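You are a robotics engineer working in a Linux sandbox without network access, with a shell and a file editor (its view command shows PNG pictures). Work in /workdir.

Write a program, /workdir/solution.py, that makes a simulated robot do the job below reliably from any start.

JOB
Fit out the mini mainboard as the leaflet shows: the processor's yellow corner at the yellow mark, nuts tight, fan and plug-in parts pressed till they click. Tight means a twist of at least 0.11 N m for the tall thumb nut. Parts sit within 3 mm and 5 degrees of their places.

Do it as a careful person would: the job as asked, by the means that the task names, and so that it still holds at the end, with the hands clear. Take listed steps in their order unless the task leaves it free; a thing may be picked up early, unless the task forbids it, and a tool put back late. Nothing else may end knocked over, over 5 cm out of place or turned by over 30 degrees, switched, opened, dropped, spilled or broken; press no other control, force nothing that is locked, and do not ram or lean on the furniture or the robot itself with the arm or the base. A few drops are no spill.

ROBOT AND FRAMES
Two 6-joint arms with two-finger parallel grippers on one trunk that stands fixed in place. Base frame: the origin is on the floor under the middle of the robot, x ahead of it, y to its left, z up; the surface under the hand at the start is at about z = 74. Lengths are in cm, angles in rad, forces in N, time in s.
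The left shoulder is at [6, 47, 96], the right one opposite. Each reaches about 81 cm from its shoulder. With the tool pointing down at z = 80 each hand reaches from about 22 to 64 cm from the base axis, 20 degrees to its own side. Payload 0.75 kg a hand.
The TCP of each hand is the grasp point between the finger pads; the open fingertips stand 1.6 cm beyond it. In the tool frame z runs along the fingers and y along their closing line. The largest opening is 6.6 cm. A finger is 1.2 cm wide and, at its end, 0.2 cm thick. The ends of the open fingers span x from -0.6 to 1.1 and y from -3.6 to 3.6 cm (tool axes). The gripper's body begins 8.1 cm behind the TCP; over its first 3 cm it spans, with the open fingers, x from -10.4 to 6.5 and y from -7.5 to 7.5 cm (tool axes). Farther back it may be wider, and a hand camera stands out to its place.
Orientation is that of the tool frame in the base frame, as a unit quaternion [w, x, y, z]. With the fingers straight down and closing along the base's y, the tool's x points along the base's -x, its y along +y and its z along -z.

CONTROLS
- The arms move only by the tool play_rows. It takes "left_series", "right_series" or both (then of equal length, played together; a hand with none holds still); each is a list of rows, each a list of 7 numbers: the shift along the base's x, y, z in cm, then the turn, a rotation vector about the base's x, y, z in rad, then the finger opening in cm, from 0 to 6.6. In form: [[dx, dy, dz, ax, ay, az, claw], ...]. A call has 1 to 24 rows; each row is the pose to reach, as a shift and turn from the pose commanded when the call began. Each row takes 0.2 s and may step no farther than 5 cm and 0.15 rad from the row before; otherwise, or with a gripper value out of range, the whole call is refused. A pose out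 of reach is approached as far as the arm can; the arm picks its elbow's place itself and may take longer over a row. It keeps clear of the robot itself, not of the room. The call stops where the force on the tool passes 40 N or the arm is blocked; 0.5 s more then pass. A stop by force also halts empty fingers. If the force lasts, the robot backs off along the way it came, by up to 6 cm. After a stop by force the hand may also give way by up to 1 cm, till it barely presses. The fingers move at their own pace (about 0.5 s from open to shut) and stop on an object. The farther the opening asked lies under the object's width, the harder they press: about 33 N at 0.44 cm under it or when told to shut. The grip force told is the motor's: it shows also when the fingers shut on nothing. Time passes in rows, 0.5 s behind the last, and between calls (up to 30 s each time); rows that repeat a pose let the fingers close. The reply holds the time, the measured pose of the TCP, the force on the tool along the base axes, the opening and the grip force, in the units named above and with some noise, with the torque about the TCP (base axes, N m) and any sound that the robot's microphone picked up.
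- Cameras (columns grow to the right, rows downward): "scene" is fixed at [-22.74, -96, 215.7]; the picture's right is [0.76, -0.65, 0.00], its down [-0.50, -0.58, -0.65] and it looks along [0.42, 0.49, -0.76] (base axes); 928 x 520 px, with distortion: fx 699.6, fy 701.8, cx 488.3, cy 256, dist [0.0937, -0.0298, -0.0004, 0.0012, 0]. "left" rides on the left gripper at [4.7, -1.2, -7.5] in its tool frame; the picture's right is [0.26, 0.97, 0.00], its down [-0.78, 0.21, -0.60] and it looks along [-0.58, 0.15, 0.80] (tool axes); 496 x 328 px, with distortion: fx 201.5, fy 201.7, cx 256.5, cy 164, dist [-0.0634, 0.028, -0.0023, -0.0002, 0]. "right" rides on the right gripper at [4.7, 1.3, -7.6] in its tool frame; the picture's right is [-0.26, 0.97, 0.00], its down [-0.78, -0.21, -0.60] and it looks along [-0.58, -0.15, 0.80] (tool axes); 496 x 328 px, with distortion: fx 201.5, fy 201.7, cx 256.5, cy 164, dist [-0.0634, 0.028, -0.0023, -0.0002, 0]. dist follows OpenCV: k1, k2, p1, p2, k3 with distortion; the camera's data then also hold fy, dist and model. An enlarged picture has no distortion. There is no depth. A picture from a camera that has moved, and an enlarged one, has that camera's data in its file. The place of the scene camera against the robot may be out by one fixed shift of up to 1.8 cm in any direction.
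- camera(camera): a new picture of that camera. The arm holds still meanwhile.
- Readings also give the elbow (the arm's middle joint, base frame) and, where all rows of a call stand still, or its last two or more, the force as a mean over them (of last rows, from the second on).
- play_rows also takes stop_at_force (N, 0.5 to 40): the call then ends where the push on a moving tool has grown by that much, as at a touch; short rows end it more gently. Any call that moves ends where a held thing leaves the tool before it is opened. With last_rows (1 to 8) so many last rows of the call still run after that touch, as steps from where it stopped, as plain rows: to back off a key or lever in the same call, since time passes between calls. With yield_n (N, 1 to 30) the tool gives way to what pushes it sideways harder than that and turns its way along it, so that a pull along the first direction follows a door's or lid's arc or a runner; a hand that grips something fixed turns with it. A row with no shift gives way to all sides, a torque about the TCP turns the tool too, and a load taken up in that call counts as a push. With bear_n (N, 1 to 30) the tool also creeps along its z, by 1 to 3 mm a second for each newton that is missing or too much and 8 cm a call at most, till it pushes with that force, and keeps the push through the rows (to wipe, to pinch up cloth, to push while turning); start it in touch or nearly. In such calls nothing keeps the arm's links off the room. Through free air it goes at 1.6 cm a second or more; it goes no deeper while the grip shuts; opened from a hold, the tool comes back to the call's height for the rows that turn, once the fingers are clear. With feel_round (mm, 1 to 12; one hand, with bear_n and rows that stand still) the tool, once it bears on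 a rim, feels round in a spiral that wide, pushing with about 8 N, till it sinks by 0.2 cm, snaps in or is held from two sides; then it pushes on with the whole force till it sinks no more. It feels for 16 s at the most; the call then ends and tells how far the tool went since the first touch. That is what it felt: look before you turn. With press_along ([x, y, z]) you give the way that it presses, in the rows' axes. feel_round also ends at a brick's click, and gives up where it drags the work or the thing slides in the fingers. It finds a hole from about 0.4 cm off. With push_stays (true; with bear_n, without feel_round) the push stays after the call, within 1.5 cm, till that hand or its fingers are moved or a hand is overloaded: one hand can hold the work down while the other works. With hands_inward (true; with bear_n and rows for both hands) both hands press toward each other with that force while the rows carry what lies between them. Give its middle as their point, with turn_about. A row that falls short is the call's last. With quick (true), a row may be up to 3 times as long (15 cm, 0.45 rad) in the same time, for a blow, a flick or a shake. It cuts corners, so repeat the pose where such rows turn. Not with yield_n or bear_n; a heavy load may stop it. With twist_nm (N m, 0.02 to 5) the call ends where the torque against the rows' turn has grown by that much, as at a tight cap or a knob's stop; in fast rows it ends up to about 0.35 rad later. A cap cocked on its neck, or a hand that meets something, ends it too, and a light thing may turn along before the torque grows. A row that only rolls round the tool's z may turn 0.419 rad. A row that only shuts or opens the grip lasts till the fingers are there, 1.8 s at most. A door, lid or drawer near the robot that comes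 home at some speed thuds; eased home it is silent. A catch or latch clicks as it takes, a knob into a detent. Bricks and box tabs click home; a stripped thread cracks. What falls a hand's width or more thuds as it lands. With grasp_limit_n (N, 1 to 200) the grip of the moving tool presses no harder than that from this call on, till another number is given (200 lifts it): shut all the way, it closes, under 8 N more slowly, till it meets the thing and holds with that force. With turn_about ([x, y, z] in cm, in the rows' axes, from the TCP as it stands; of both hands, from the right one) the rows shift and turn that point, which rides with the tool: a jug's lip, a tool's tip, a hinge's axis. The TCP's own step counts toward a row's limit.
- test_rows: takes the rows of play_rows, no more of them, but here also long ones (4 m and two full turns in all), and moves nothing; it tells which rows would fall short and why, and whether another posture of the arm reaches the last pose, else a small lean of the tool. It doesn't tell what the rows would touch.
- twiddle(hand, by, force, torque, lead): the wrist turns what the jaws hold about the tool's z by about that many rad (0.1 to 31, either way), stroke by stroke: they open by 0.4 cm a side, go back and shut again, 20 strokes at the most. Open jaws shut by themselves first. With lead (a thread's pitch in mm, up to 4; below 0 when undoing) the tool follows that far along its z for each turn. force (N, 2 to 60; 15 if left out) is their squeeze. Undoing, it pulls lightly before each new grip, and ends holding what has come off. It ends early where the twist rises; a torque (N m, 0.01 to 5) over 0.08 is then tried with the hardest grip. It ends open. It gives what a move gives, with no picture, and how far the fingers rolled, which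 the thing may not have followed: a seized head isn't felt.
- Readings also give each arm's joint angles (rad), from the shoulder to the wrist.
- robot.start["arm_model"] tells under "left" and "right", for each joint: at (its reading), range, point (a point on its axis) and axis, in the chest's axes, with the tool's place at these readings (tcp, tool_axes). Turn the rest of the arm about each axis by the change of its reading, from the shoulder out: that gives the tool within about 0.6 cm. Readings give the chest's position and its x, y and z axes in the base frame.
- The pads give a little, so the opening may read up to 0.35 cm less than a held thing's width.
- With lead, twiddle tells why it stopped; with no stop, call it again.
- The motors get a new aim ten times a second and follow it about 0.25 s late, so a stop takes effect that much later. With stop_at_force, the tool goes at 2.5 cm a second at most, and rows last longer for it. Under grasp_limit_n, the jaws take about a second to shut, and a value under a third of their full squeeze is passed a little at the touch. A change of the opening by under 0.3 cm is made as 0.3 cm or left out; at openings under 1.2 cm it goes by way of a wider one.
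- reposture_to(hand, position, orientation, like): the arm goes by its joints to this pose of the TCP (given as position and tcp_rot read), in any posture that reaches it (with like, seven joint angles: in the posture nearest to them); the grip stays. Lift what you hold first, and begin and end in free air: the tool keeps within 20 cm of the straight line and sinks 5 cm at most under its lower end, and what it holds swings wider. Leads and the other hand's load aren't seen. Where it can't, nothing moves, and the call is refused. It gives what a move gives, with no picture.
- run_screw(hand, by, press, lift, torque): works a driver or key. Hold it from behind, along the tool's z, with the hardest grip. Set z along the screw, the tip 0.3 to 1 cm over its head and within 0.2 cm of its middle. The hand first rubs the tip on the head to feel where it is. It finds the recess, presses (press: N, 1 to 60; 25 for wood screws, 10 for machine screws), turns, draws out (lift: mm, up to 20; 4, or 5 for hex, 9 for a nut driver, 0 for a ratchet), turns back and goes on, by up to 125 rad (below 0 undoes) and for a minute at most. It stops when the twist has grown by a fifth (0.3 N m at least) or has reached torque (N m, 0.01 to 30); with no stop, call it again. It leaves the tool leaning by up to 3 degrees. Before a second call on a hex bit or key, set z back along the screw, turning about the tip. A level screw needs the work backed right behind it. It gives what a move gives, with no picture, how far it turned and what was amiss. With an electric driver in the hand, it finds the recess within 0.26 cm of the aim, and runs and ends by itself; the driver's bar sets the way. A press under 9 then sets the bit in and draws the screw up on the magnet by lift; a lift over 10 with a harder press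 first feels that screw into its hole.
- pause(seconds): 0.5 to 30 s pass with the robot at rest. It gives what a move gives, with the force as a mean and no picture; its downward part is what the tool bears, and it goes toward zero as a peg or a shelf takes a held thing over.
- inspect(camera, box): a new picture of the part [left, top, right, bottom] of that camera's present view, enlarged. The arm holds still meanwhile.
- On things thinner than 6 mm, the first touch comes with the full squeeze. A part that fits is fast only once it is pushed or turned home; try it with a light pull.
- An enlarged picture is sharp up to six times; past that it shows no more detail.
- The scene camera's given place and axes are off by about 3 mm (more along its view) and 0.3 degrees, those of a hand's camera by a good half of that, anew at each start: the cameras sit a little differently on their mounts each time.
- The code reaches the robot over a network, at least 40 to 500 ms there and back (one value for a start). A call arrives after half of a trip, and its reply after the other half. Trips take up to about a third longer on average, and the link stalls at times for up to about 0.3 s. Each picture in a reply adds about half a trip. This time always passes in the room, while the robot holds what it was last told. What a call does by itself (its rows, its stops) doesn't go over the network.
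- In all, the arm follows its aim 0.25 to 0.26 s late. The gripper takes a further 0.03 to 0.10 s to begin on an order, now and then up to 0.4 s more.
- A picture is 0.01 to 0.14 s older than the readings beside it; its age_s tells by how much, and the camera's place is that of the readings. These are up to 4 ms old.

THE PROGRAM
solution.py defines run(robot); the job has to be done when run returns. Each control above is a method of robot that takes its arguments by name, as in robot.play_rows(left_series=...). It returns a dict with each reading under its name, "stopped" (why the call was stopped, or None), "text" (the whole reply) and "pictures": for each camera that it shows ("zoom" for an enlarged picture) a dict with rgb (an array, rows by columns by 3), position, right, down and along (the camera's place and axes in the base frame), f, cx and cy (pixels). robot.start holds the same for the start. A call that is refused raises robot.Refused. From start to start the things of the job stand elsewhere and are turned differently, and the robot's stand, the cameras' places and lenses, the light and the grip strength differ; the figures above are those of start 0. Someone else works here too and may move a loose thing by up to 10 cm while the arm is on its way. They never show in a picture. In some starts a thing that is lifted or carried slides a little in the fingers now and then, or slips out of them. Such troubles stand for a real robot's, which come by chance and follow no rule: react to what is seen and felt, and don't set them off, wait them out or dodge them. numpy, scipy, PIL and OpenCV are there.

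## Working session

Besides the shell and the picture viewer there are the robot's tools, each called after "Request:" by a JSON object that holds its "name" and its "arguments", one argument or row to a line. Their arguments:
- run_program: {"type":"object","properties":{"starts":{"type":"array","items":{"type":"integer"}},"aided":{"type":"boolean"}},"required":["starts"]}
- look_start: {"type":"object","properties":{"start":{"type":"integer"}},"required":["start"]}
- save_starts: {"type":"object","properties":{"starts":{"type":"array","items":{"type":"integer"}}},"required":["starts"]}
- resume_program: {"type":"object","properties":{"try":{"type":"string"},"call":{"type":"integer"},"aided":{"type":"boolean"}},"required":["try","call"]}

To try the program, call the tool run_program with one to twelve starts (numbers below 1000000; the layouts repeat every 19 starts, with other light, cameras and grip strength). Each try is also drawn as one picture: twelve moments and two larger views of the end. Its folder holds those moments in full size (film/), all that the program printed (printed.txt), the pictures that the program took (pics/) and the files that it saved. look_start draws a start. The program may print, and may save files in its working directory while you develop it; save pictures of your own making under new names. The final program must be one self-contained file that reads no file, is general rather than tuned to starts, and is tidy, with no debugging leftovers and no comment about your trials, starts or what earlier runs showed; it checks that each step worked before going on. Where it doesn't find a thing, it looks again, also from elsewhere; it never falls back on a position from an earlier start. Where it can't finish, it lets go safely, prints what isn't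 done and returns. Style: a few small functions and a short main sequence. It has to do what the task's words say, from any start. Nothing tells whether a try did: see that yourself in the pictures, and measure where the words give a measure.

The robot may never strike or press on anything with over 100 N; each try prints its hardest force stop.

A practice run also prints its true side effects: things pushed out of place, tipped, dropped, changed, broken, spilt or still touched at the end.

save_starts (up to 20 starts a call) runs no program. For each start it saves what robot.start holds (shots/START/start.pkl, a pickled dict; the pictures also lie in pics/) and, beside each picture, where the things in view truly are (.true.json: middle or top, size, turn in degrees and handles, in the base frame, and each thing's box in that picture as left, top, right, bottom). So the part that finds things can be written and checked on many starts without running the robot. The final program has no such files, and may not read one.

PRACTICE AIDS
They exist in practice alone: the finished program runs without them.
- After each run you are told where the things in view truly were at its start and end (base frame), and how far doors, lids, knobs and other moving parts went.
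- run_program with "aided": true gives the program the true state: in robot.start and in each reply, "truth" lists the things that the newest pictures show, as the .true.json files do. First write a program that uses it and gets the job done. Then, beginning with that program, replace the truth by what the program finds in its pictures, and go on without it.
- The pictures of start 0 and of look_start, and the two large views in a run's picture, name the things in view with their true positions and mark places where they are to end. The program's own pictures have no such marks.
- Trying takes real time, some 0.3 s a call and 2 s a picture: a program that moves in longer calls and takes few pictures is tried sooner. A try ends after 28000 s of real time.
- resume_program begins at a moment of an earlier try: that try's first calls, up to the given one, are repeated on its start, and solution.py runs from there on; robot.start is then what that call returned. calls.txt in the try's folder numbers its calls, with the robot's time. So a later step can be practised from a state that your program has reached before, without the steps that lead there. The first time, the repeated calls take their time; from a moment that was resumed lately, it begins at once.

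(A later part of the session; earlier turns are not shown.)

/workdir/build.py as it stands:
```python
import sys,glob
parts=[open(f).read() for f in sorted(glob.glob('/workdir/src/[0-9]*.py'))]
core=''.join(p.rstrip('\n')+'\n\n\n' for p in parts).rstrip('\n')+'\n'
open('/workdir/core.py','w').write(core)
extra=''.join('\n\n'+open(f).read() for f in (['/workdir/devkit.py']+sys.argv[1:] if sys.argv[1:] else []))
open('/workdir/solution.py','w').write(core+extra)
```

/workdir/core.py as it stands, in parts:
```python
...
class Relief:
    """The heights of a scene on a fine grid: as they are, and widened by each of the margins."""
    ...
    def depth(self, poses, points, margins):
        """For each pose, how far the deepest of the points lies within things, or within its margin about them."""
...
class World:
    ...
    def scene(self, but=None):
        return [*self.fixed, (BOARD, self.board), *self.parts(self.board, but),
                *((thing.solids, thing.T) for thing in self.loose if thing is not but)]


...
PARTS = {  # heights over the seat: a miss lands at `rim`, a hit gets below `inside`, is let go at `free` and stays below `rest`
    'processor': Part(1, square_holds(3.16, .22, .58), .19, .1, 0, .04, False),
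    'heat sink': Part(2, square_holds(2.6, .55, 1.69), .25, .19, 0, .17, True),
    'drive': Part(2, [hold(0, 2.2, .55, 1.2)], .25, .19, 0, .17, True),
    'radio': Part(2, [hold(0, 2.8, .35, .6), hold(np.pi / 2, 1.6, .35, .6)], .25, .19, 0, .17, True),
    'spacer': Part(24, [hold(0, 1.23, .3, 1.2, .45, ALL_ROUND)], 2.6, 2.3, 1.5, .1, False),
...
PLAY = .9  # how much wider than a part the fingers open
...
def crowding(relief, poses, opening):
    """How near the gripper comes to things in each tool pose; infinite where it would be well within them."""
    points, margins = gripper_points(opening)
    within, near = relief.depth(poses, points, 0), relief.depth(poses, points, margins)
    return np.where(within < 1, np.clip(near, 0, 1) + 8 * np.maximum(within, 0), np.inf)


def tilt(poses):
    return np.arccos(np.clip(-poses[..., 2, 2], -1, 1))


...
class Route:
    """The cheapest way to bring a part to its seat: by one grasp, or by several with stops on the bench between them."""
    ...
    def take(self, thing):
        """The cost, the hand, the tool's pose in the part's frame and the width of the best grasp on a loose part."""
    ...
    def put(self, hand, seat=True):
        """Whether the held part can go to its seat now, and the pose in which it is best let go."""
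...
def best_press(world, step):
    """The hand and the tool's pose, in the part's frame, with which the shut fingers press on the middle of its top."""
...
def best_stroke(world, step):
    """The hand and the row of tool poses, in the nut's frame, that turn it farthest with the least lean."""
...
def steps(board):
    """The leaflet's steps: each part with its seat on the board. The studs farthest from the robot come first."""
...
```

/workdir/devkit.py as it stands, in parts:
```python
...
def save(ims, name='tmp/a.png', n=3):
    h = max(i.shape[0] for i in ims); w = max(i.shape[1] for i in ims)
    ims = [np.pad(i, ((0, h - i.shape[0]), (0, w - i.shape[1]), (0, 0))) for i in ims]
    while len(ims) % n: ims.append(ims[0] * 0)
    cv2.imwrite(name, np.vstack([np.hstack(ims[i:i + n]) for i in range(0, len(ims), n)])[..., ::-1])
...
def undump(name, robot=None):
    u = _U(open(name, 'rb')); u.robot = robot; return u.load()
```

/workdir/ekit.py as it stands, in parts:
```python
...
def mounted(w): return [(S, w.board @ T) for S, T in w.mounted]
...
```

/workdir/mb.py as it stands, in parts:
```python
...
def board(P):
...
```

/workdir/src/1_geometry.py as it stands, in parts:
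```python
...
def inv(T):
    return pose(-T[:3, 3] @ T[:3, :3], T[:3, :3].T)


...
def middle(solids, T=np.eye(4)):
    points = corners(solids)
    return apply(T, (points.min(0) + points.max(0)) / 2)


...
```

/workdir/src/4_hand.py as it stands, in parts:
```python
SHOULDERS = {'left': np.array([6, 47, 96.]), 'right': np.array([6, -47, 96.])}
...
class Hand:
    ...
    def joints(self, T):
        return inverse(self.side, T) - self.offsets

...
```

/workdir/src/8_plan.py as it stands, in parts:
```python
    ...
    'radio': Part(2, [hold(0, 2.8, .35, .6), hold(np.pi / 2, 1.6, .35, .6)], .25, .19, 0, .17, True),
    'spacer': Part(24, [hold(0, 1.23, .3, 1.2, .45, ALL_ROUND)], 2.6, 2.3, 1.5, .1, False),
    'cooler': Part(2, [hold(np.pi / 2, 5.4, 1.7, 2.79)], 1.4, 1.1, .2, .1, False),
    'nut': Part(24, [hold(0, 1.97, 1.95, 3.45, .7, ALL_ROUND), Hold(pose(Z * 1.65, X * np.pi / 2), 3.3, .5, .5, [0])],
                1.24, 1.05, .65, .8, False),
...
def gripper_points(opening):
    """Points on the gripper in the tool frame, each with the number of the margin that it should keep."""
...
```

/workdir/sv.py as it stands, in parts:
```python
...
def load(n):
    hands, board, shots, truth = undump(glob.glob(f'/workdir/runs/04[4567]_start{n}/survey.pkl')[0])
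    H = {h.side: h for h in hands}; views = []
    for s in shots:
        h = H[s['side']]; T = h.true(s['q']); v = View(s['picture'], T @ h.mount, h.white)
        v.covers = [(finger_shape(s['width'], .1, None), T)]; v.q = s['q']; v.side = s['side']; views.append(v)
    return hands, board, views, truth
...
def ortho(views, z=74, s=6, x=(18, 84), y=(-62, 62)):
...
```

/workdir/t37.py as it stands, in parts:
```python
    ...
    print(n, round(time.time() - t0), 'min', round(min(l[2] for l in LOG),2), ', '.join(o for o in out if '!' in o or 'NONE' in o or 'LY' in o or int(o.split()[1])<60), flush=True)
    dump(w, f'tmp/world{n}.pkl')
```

```bash
cd /workdir && cat > t40.py <<'EOF'
exec(open('sv.py').read())
import sys, time
for n in map(int, sys.argv[1:]):
    w=undump(f'tmp/world{n}.pkl'); w.setbacks=0; t0=time.time(); out=[]
    for h in w.hands: h.q=h.wanted=h.joints(h.home)
    for step in steps(w.board):
        s=step.kind[:3]+':'; things=[t for t in w.loose if t.kind==step.kind]
        if not things: out.append(s+'MISSING'); w.mounted.append(step); continue
        try:
            for leg in range(4):
                r=Route(w,step); things=[t for t in w.loose if t.kind==step.kind]; thing=min(things,key=lambda t:r.take(t)[0]); c,h,G,width=r.take(thing)
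                if np.isinf(c): s+='NOGRASP'; w.loose.remove(thing); break
                cr=crowding(Relief(w.scene(thing)),(thing.T@G)[None],width+PLAY)[0]
                s+=f' {h.side[0].upper()}{np.degrees(tilt(thing.T@G)):.0f}'+(f'(c{cr:.1f})' if cr>.25 else '')
                w.loose.remove(thing); h.held=thing; thing.T=inv(G); h.width=width
                at,place=Route(w,step).put(h); h.held=None; thing.T=place; cr=crowding(Relief(w.scene()),(place@G)[None],width+PLAY)[0]
                s+=f'>{np.degrees(tilt(place@G)):.0f}'+(f'(c{cr:.1f})' if cr>.25 else '')
                if at: break
                s+='^' if step.kind=='nut' and place[2,2]>.9 else '_'; w.loose.append(thing)
            w.mounted.append(step)
            if step.kind=='nut': h,tools=best_stroke(w,step); s+=f' [{h.side[0].upper()}{np.degrees(tilt(tools[0])):.0f} {(len(tools)-1)*.131:.1f}]'
            elif PARTS[step.kind].clicks: h,G=best_press(w,step); s+=f' [{h.side[0].upper()}{np.degrees(tilt(G)):.0f}]'
        except Setback as e: s+=f' !!{e}'
        out.append(s)
    print(n,w.board[:2,3].round(),round(time.time()-t0),'s',' '.join(out),flush=True)
EOF
(python3 t40.py 38 39 40 22 42 24 44 26 46 47 > tmp/o1 2>&1 & python3 t40.py 48 49 50 32 52 34 35 55 37 > tmp/o2 2>&1; wait); cat tmp/o1 tmp/o2
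```

```text
38 [45. -2.] 20 s pro: L13>13 hea: R4>4 [R4] dri: R4>4 [L4] rad: R24>24 [L4] spa: L23>23 spa: L13>13 spa: L13>13 spa: L13>13 coo: L13>13 nut: R4>5_ R49>41 [R15 2.2] nut: R2>4_ R49>41 [L15 2.2] nut: R17(c2.3)>5_ R49>41 [R4 5.8] nut: R27>4_ R49>41 [L4 5.6] fan: L13>13 [L13] mem: R4>4 [R4] mem: R4>4 [R4]
39 [43.  7.] 20 s pro: L4>4 hea: R15>15 [L13] dri: R4>4 [L4] rad: R13>13 [L4] spa: L13>13 spa: L13>13 spa: L13>13 spa: L13>13 coo: L4>4 nut: R50>41 [L4 5.6] nut: R4>4_ L49>41 [L4 5.8] nut: R8>4_ R49>41 [L4 5.6] nut: R19>4_ R49>41 [L4 5.6] fan: L3>4 [L4] mem: L13>13 [L4] mem: L31>31 [L4]
40 [53.  6.] 19 s pro: L13>13 hea: L4>4 [L4] dri: R50>49 [L4] rad: R4>4_ L13>13 [L4] spa: L13>13 spa: L22>22 spa: L13>13 spa: L13>13 coo: L13>13 nut: R19>22^ L13>13 [L21 2.1] nut: R37>41 [L27 1.0] nut: R41>49 [L4 5.6] nut: R27>4_ R49>41 [L15 2.5] fan: L13>13 [L13] mem:NOGRASP [L31] mem: R31>31 [R31]
22 [38. -1.] 19 s pro: L4>4 hea: R4>4 [R4] dri: R4>4 [L4] rad: R15>15 [L4] spa: R13>13 spa: L13>13 spa: L13>13 spa: L13>13 coo: L4>4 nut: R9>13 [R4 5.6] nut: R7>14 [L4 5.6] nut: R11>4_ R49>41 [R4 5.6] nut: R15(c1.9)>23_ R49>41 [L4 5.6] fan: L3>4 [L4] mem: R4>4 [R4] mem: R4>4 [R4]
42 [41.  3.] 21 s pro: L3>4 hea: R4>4 [L4] dri: R6>6 [L4] rad: R31>31 [L4] spa: L13>13 spa: L13>13 spa: L5>5 spa: L23>23 coo: L4>4 nut: R34>49 [L4 5.6] nut: R2>4_ R49>41 [L9 2.5] nut: R4>4_ R49>41 [L4 5.6] nut: R41>4_ R49>41 [L4 5.6] fan: L4>4 [L4] mem: R4>4 [R4] mem: R4>4 [R4]
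24 [49. -1.] 18 s pro: L22>22 hea: R22>22 [R4] dri: R13>13 [L4] rad: R4>4_ L13>13 [L4] spa: L31>31 spa: L13>13 spa: L14>14 spa: L13>13 coo: L22>22 nut: R18>22 [R27 1.6] nut: R14>13^ L13>13 [L21 1.7] nut: R14>13 [R4 2.6] nut: R18>22 [L4 5.8] fan: L15>15 [L15] mem: R4>4 [R4] mem: R4>4 [R4]
44 [43.  6.] 19 s pro: L4>4 hea: R4>4 [L4] dri: R22>22 [L4] rad: R4>4_ L4>4 [L4] spa: L13>13 spa: L13>13 spa: L13>13 spa: L13>13 coo: L4>4 nut: R47>41 [L4 5.6] nut: R40>49 [L4 2.8] nut: R37>49 [L4 5.6] nut: R4>4_ R49>41 [L4 5.6] fan: L3>4 [L4] mem: R13>13 [L4] mem: R4>4 [R4]
26 [35.  5.] 19 s pro: L4>4 hea: R4>4 [R4] dri: R15>15 [R4] rad: R4>4 [L4] spa: L13>13 spa: L13>13 spa: L13>13 spa: L5>5 coo: L4>4 nut: L38>50^ L4>4 [L4 5.6] nut: L27>4_ L49>41 [L4 5.8] nut: R22>23_ R49>41 [L4 5.6] nut:NOGRASP [L4 5.6] fan: L4>4 [L4] mem: R13>13 [L4] mem: R22>22 [L4]
46 [46.  1.] 22 s pro: L4>4 hea: R4>4 [R4] dri: R31>31 [L4] rad: R4>4_ R40>40 [L4] spa: R14>14 spa: L13>13 spa: L13>13 spa: L13>13 coo: L4>4 nut: R43>40 [R21 1.6] nut: R10>13_ R49>41 [L9 2.8] nut: R4>4_ R49>41 [R4 3.4] nut: R4>4_ R49>41 [L4 5.6] fan: L3>4 [L4] mem: R4>4 [R4] mem: R4>4 [R4]
47 [48.  3.] 20 s pro: L13>13 hea: L3>4 [L4] dri: R22>22 [L4] rad: R4>4_ L4>4 [L4] spa: L13>13 spa: L22>22 spa: L13>13 spa: L13>13 coo: L4>4 nut: R10>13^ L13>13 [L9 2.6] nut: R19>23 [L27 1.6] nut: R13>13^ L4>4 [L4 5.6] nut: R10>13 [L4 2.6] fan: L3>4 [L4] mem: R13>13 [R13] mem: R13>13 [R13]
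48 [ 36. -11.] 18 s pro: R4>4 hea: R4>4 [R4] dri: R4>4 [R4] rad: R4>4 [R4] spa: R13>13 spa: R13>13 spa: L13>13 spa: L14>14 coo: L24>24 nut: R42>49 [R4 5.6] nut: R47>50 [R4 5.6] nut: R4>11_ L49>41 [R4 5.6] nut: R7>5_ L49>41 [R4 5.6] fan: L15>15 [R4] mem: R4>4 [R4] mem: R4>4 [R4]
49 [43. -4.] 15 s pro: L13>13 hea: R15>15 [R4] dri: R4>4 [L4] rad: R22>22 [L4] spa: R13>13 spa: L13>13 spa: L13>13 spa: L22>22 coo: L13>13 nut: R12>13 [R4 3.3] nut: R18>22 [L15 2.4] nut: R11>13 [R4 5.8] nut: R11>13 [L4 5.8] fan: L13>13 [R4] mem: R4>4 [R4] mem: R4>4 [R4]
50 [ 45. -12.] 23 s pro: R13>13 hea: R4>4 [R4] dri: R13>13 [R4] rad: R4>4 [R4] spa: L13>13_ R13>13 spa: L13>13_ R13>13 spa: L13>13_ R13>13 spa: L13>13 coo:NOGRASP nut: R8>13 [R4 5.6] nut: R42>40 [R9 2.5] nut: R4>4_ R49>41 [R4 5.6] nut: R14>4_ L49>41 [R4 5.6] fan: L3>4_ R15>15 [R4] mem: R4>4 [R4] mem: R4>4 [R4]
32 [41.  7.] 17 s pro: L4>4 hea: R3>4 [L4] dri: R15>15 [L4] rad: R4>4_ L4>4 [L4] spa: L13>13 spa: L13>13 spa: L5>5 spa: L14>14 coo: L4>4 nut: R19>22 [L4 5.6] nut: L38>40 [L4 5.6] nut: R12>13 [L4 5.6] nut: R23>23 [L4 5.6] fan: L3>4 [L4] mem: R13>13 [L4] mem: R4>4 [R4]
52 [43.  0.] 20 s pro: L4>4 hea: R4>4 [R4] dri:NOGRASP [L4] rad: L13>13 [L4] spa: L13>13 spa: L14>14 spa: L13>13 spa: L13>13 coo: L3>4 nut: R18>23 [L4 3.9] nut: R51>41 [R15 2.1] nut: R41>50^ L4>4 [L4 5.6] nut: R11>4_ R49>41 [L4 4.2] fan: L3>4 [L4] mem: R4>4 [R4] mem: R4>4 [R4]
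34 [53.  1.] 18 s pro: L31>31 hea: R13>13 [R13] dri:NOGRASP [L4] rad: R4>4_ L13>13 [L13] spa: R31>31 spa: L22>22 spa: L22>22 spa: L13>13 coo: L24>24 nut: R26>31 [R32 0.7] nut: R10>13^ L22>22 [L27 1.4] nut: R18>22 [R21 1.6] nut: R26>31 [L9 2.8] fan: L24>24 [L24] mem: R22>22 [R22] mem: R13>13 [R13]
35 [42. -7.] 22 s pro: R15>15 hea: R4>4 [R4] dri: R3>4 [R4] rad: R4>4 [R4] spa: R13>13 spa: L13>13 spa: L22>22 spa: L5>5_ L49>41 coo: L24>24 nut: R47>41 [R4 5.6] nut: R6>4_ R49>41 [R15 2.4] nut: R2>4_ R49>41 [R4 5.6] nut: R11>4_ R49>41 [R4 5.8] fan: L15>15 [R4] mem: R4>4 [R4] mem: R4>4 [R4]
55 [42.  8.] 21 s pro: L4>4 hea: R4>4 [L4] dri: R22>22 [L4] rad: R4>4_ L4>4 [L4] spa: L13>13 spa: L13>13 spa: L13>13 spa: L5>5 coo: L4>4 nut: R7>13^ L4>4 [L4 5.8] nut: R17>22 [L4 5.6] nut: R9>13^ L4>4 [L4 5.6] nut: R8>13 [L4 5.6] fan: L4>4 [L4] mem: R13>13 [L4] mem: R4>4 [L4]
37 [48. -3.] 19 s pro: L15>15 hea: R4>4 [R4] dri: R4>4 [L4] rad: R4>4_ L13>13 [L4] spa: L13>13_ R13>13 spa: L13>13 spa: L14>14 spa: L13>13 coo: L24>24 nut: R12>13 [R21 1.7] nut: R30>31 [L15 1.8] nut: R12>13 [R4 5.8] nut: R12>13 [L4 5.6] fan: L15>15 [L13] mem: R13>13 [R4] mem: R4>4 [R4]
```

```bash
cd /workdir && sed -i 's/hold(0, 1.23, .3, 1.2, .45, ALL_ROUND)/hold(0, 1.23, .3, 1.2, .55, ALL_ROUND)/; s/3.3, .5, .5, \[0\])/3.3, .55, .5, [0])/' src/8_plan.py && python3 build.py && cat > t41.py <<'EOF'
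exec(open('sv.py').read())
import sys
ims=[]
for a in sys.argv[1:]:
    n,kind=a.split(':'); w=undump(f'tmp/world{n}.pkl'); w.setbacks=0
    for h in w.hands: h.q=h.wanted=h.joints(h.home)
    for step in steps(w.board):
        if step.kind==kind: break
        w.mounted.append(step); w.loose.remove([t for t in w.loose if t.kind==step.kind][0])
    r=Route(w,step); print(a,'spots',len(r.places),'after_grasp',r.after_grasp.min(1))
    for t in w.loose:
        if t.kind!=kind: continue
        relief=Relief(w.scene(t)); tools=(t.T@r.twins[:,None]@np.concatenate([p for p,_ in r.grasps])).reshape(-1,4,4); tools=tools[(tilt(tools)<1.2)&(np.abs(tools[:,2,1])<.4)]
        pts,m=gripper_points(r.grasps[0][1]+PLAY); print('  ',middle(t.solids,t.T),'yaw',round(np.degrees(np.arctan2(t.T[1,0],t.T[0,0]))),'dist',[round(np.linalg.norm((t.T[:3,3]-s)[:2])) for s in SHOULDERS.values()],round(r.take(t)[0],2))
        if np.isinf(r.take(t)[0]):
            d=relief.depth(tools,pts,0)
            for h in w.hands:
                q=h.joints(tools); o=np.argsort(q[:,1]+q[:,2]*-1)[:0]; 
                print('    ',h.side,[(round(np.degrees(tilt(tools[k]))),round(d[k],1),q[k].round(2).tolist()) for k in np.argsort(np.maximum(d,0)+3*np.maximum(q[:,1]-1.15,0)+3*np.maximum(.35-q[:,2],0))[:2]])
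    hands,board,views,truth=load(int(n)); ims.append(ortho(views[:-16]))
save(ims,'tmp/a.png',2)
EOF
python3 t41.py 40:memory 26:nut 50:cooler 52:drive 34:drive
```

```text
40:memory spots 121 after_grasp [1.5 inf]
   [ 47.88 -11.02  76.19] yaw 90 dist [72, 55] inf
     left [(4, np.float64(-2.0), [-0.97, 1.35, 0.19, 0.09, 1.56, -0.94]), (4, np.float64(-2.0), [-0.97, 1.35, 0.19, 0.09, 1.56, -0.94])]
     right [(42, np.float64(-2.0), [0.92, 0.73, 1.65, -1.2, 0.62, -1.27]), (50, np.float64(-2.0), [0.94, 0.75, 1.68, -1.44, 0.68, 2.11])]
   [47.83 -6.81 76.2 ] yaw 90 dist [68, 58] inf
     left [(50, np.float64(-2.0), [-1.14, 1.31, 0.49, 0.92, 1.07, -1.44]), (50, np.float64(-2.0), [-1.14, 1.31, 0.49, 0.92, 1.07, -1.44])]
     right [(42, np.float64(-2.0), [0.97, 0.82, 1.47, -1.07, 0.7, -1.39]), (50, np.float64(-2.0), [1.0, 0.83, 1.51, -1.3, 0.73, 1.98])]
26:nut spots 131 after_grasp [0.01 0.09]
   [ 62.81 -19.42  74.9 ] yaw -130 dist [88, 62] 3.35
   [47.39 -6.35 74.88] yaw 105 dist [69, 57] 2.29
   [ 68.62 -19.45  74.9 ] yaw -105 dist [90, 69] inf
     left [(12, np.float64(-0.2), [-0.84, 1.38, 0.2, 0.09, 1.36, 2.47]), (26, np.float64(-0.1), [-0.88, 1.4, 0.2, 0.28, 1.15, 2.38])]
     right [(39, np.float64(0.1), [0.27, 1.16, 0.78, 0.67, 0.79, -1.56]), (39, np.float64(0.1), [0.27, 1.16, 0.78, 0.67, 0.79, -1.56])]
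   [51.29 -1.7  74.65] yaw -166 dist [66, 63] 3.39
50:cooler spots 85 after_grasp [ inf 0.04]
   [61.09 19.84 75.51] yaw 34 dist [61, 87] inf
     left [(42, np.float64(-1.7), [-0.3, 0.84, 1.44, -1.12, 0.51, -1.64]), (50, np.float64(-1.7), [-0.28, 0.84, 1.5, -1.48, 0.52, 1.87])]
     right [(4, np.float64(-1.7), [0.86, 1.36, 0.19, 0.1, 1.58, -1.32]), (4, np.float64(-1.7), [0.86, 1.36, 0.19, 0.1, 1.58, -1.32])]
52:drive spots 121 after_grasp [0.02 0.2 ]
   [ 67.52 -28.89  74.6 ] yaw 82 dist [98, 64] inf
     left [(4, np.float64(69.9), [-0.9, 1.37, 0.2, 0.06, 1.62, -2.26]), (4, np.float64(69.9), [-0.9, 1.37, 0.2, 0.06, 1.62, -2.26])]
     right [(4, np.float64(69.9), [0.29, 1.38, 0.2, 0.02, 1.55, -1.14]), (4, np.float64(69.9), [0.29, 1.38, 0.2, 0.02, 1.55, -1.14])]
34:drive spots 121 after_grasp [0.16 0.57]
   [ 71.48 -33.48  74.62] yaw 71 dist [104, 67] inf
     left [(4, np.float64(-0.6), [-0.87, 1.37, 0.19, -0.09, 1.54, 1.04]), (4, np.float64(-0.6), [-0.87, 1.37, 0.19, -0.09, 1.54, 1.04])]
     right [(49, np.float64(-0.6), [-0.01, 1.43, 0.31, 0.83, 1.2, -1.44]), (49, np.float64(-0.6), [-0.01, 1.43, 0.31, 0.83, 1.2, -1.44])]
```

View /workdir/tmp/a.png

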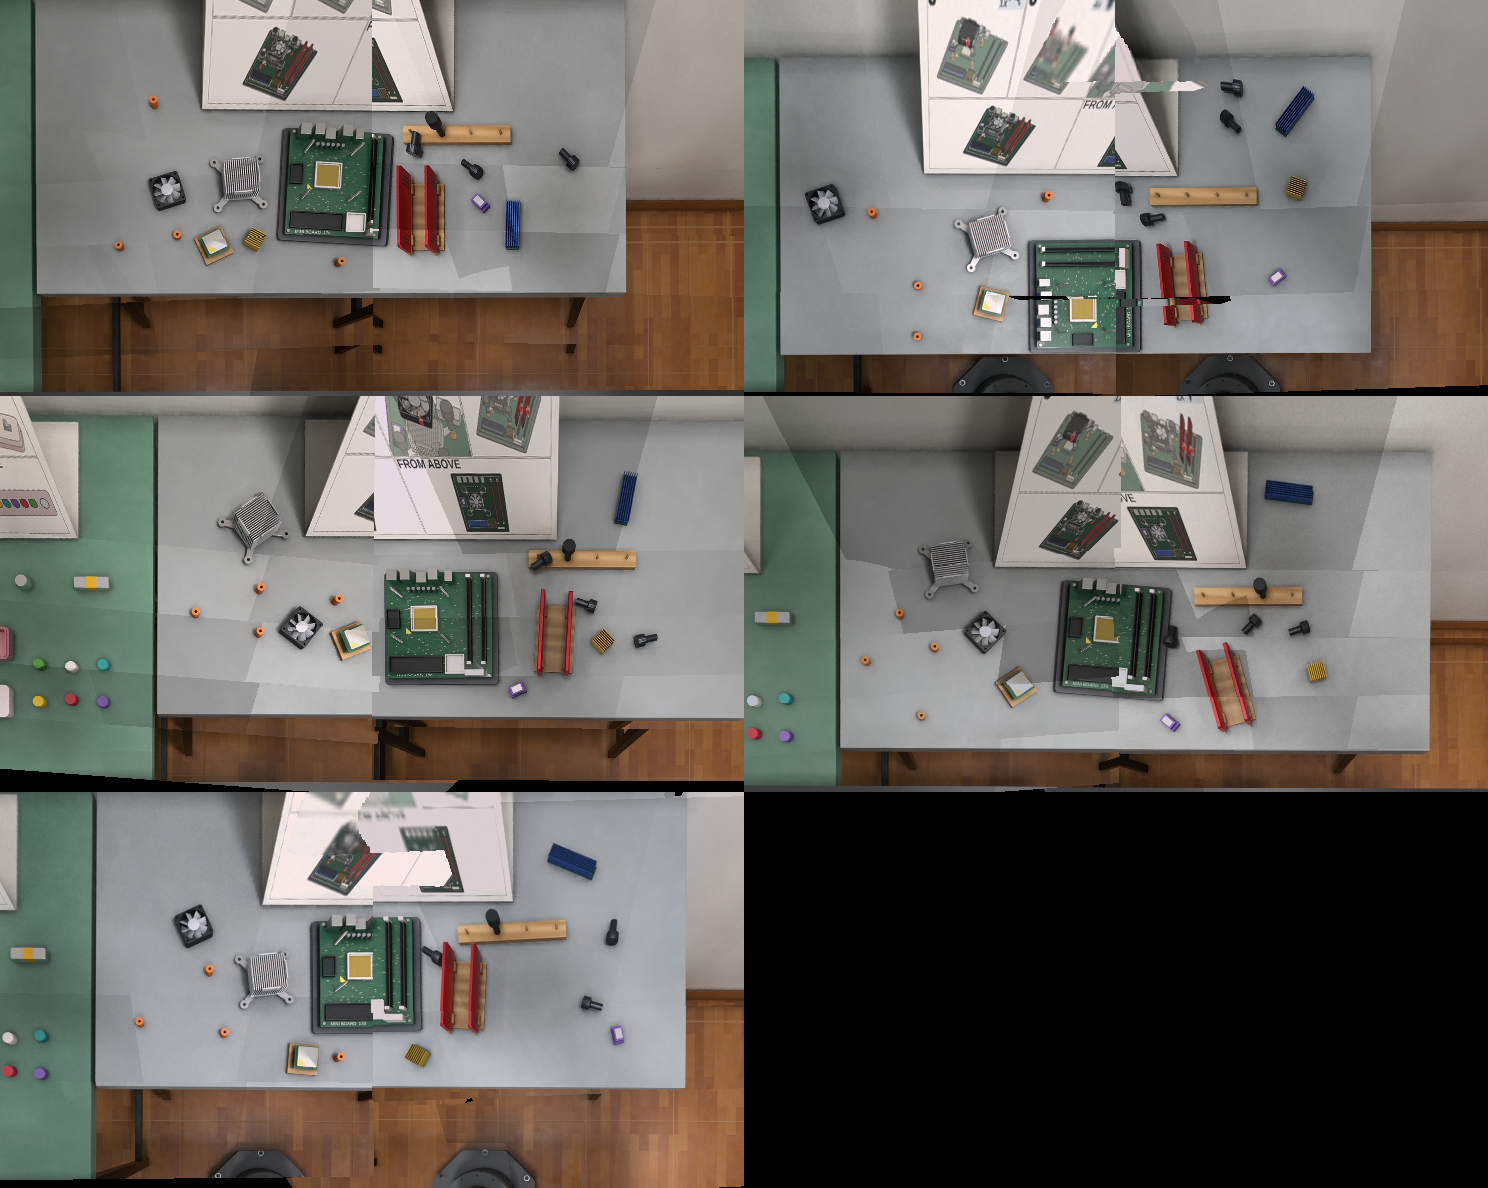

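```bash
cd /workdir && ls && wc -l src/* && cat build.py && cat devkit.py
```

```text
__pycache__
build.py
core.py
dev.py
devkit.py
dv.py
e1.py
e10.py
e11.py
e12.py
e13.py
e14.py
e15.py
e16.py
e17.py
e18.py
e19.py
e2.py
e20.py
e21.py
e22.py
e23.py
e3.py
e4.py
e5.py
e6.py
e7.py
e8.py
e9.py
ecal.py
ekit.py
kin.py
mb.py
mf.py
mk.py
mk2.py
mk3.py
ml.py
mp.py
pics
runs
shots
solution.py
src
src_old
start0
sv.py
t1.py
t10.py
t11.py
t12.py
t13.py
t2.py
t3.py
t30.py
t31.py
t32.py
t33.py
t34.py
t35.py
t36.py
t37.py
t38.py
t39.py
t4.py
t40.py
t41.py
t5.py
t6.py
t7.py
t8.py
t9.py
tmp
tools_m.py
vis.py
  130 src/1_geometry.py
  186 src/2_vision.py
   90 src/3_shapes.py
  160 src/4_hand.py
  188 src/5_find.py
  114 src/6_calibrate.py
   86 src/7_world.py
  173 src/8_plan.py
  155 src/9_moves.py
  164 src/9b_seat.py
   85 src/9c_main.py
 1531 total
import sys,glob
parts=[open(f).read() for f in sorted(glob.glob('/workdir/src/[0-9]*.py'))]
core=''.join(p.rstrip('\n')+'\n\n\n' for p in parts).rstrip('\n')+'\n'
open('/workdir/core.py','w').write(core)
extra=''.join('\n\n'+open(f).read() for f in (['/workdir/devkit.py']+sys.argv[1:] if sys.argv[1:] else []))
open('/workdir/solution.py','w').write(core+extra)
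import pickle as _pk, sys as _sys, time as _time, os as _os, re as _re
np.set_printoptions(suppress=True, linewidth=200, precision=2)
NAMES = {'green mainboard': 'board', 'processor': 'processor', 'low cooler': 'cooler', 'orange spacer': 'spacer', 'tall thumb nut': 'nut',
         'red memory module': 'memory', 'small fan': 'fan', 'blue drive': 'drive', 'gold heat sink': 'heat sink', 'purple radio module': 'radio', 'memory rest': 'memory rack'}
class Proxy:
    def __init__(s, robot, n=0):
        s.r, s.n, s.start, s.Refused, s.truth, s.log = robot, n, robot.start, robot.Refused, robot.start.get('truth'), []
    def __getattr__(s, name):
        f = getattr(s.r, name)
        def call(**kw):
            r = f(**kw); s.n += 1
            if r.get('truth'): s.truth = r['truth']
            s.log.append((s.n, name, kw, {k: v for k, v in r.items() if k != 'pictures'}))
            return r
        return call
def extra(reply):
    return ' | '.join(l for l in reply['text'].split('\n') if not _re.match(r'(left_|right_|chest |time)', l) and l.strip())[:400]
def true_pose(t):
    return pose([*t['centre'][:2], t['foot_top_z'][0]], Z * np.radians(t['yaw']))
def truth_of(robot, kind):
    return [t for t in robot.truth if NAMES.get(t['name']) == kind]
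def draw(view, solids, T, around=(), s=1, im=None, col=(255, 0, 255)):
    if im is None: im = cv2.resize(np.clip(view.rgb * 150, 0, 255).astype('uint8'), None, fx=s, fy=s, interpolation=cv2.INTER_CUBIC)
    rows, px, ac, a, b = outline(view, solids, T, around)
    for p in (px + .5) * s - .5: cv2.circle(im, (int(p[0] * 16), int(p[1] * 16)), 10, col, -1, cv2.LINE_AA, 4)
    return im
def save(ims, name='tmp/a.png', n=3):
    h = max(i.shape[0] for i in ims); w = max(i.shape[1] for i in ims)
    ims = [np.pad(i, ((0, h - i.shape[0]), (0, w - i.shape[1]), (0, 0))) for i in ims]
    while len(ims) % n: ims.append(ims[0] * 0)
    cv2.imwrite(name, np.vstack([np.hstack(ims[i:i + n]) for i in range(0, len(ims), n)])[..., ::-1])
def raw(view): return np.clip(view.rgb * 150, 0, 255).astype('uint8')
class _P(_pk.Pickler):
    def persistent_id(s, o):
        if isinstance(o, Proxy): return 'robot'
        if isinstance(o, type) and globals().get(o.__name__) is o and o.__module__ == Proxy.__module__: return o.__name__
class _U(_pk.Unpickler):
    robot = None
    def persistent_load(s, i): return s.robot if i == 'robot' else globals()[i]
def dump(o, name):
    with open(name, 'wb') as f: _P(f).dump(o)
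def undump(name, robot=None):
    u = _U(open(name, 'rb')); u.robot = robot; return u.load()
```

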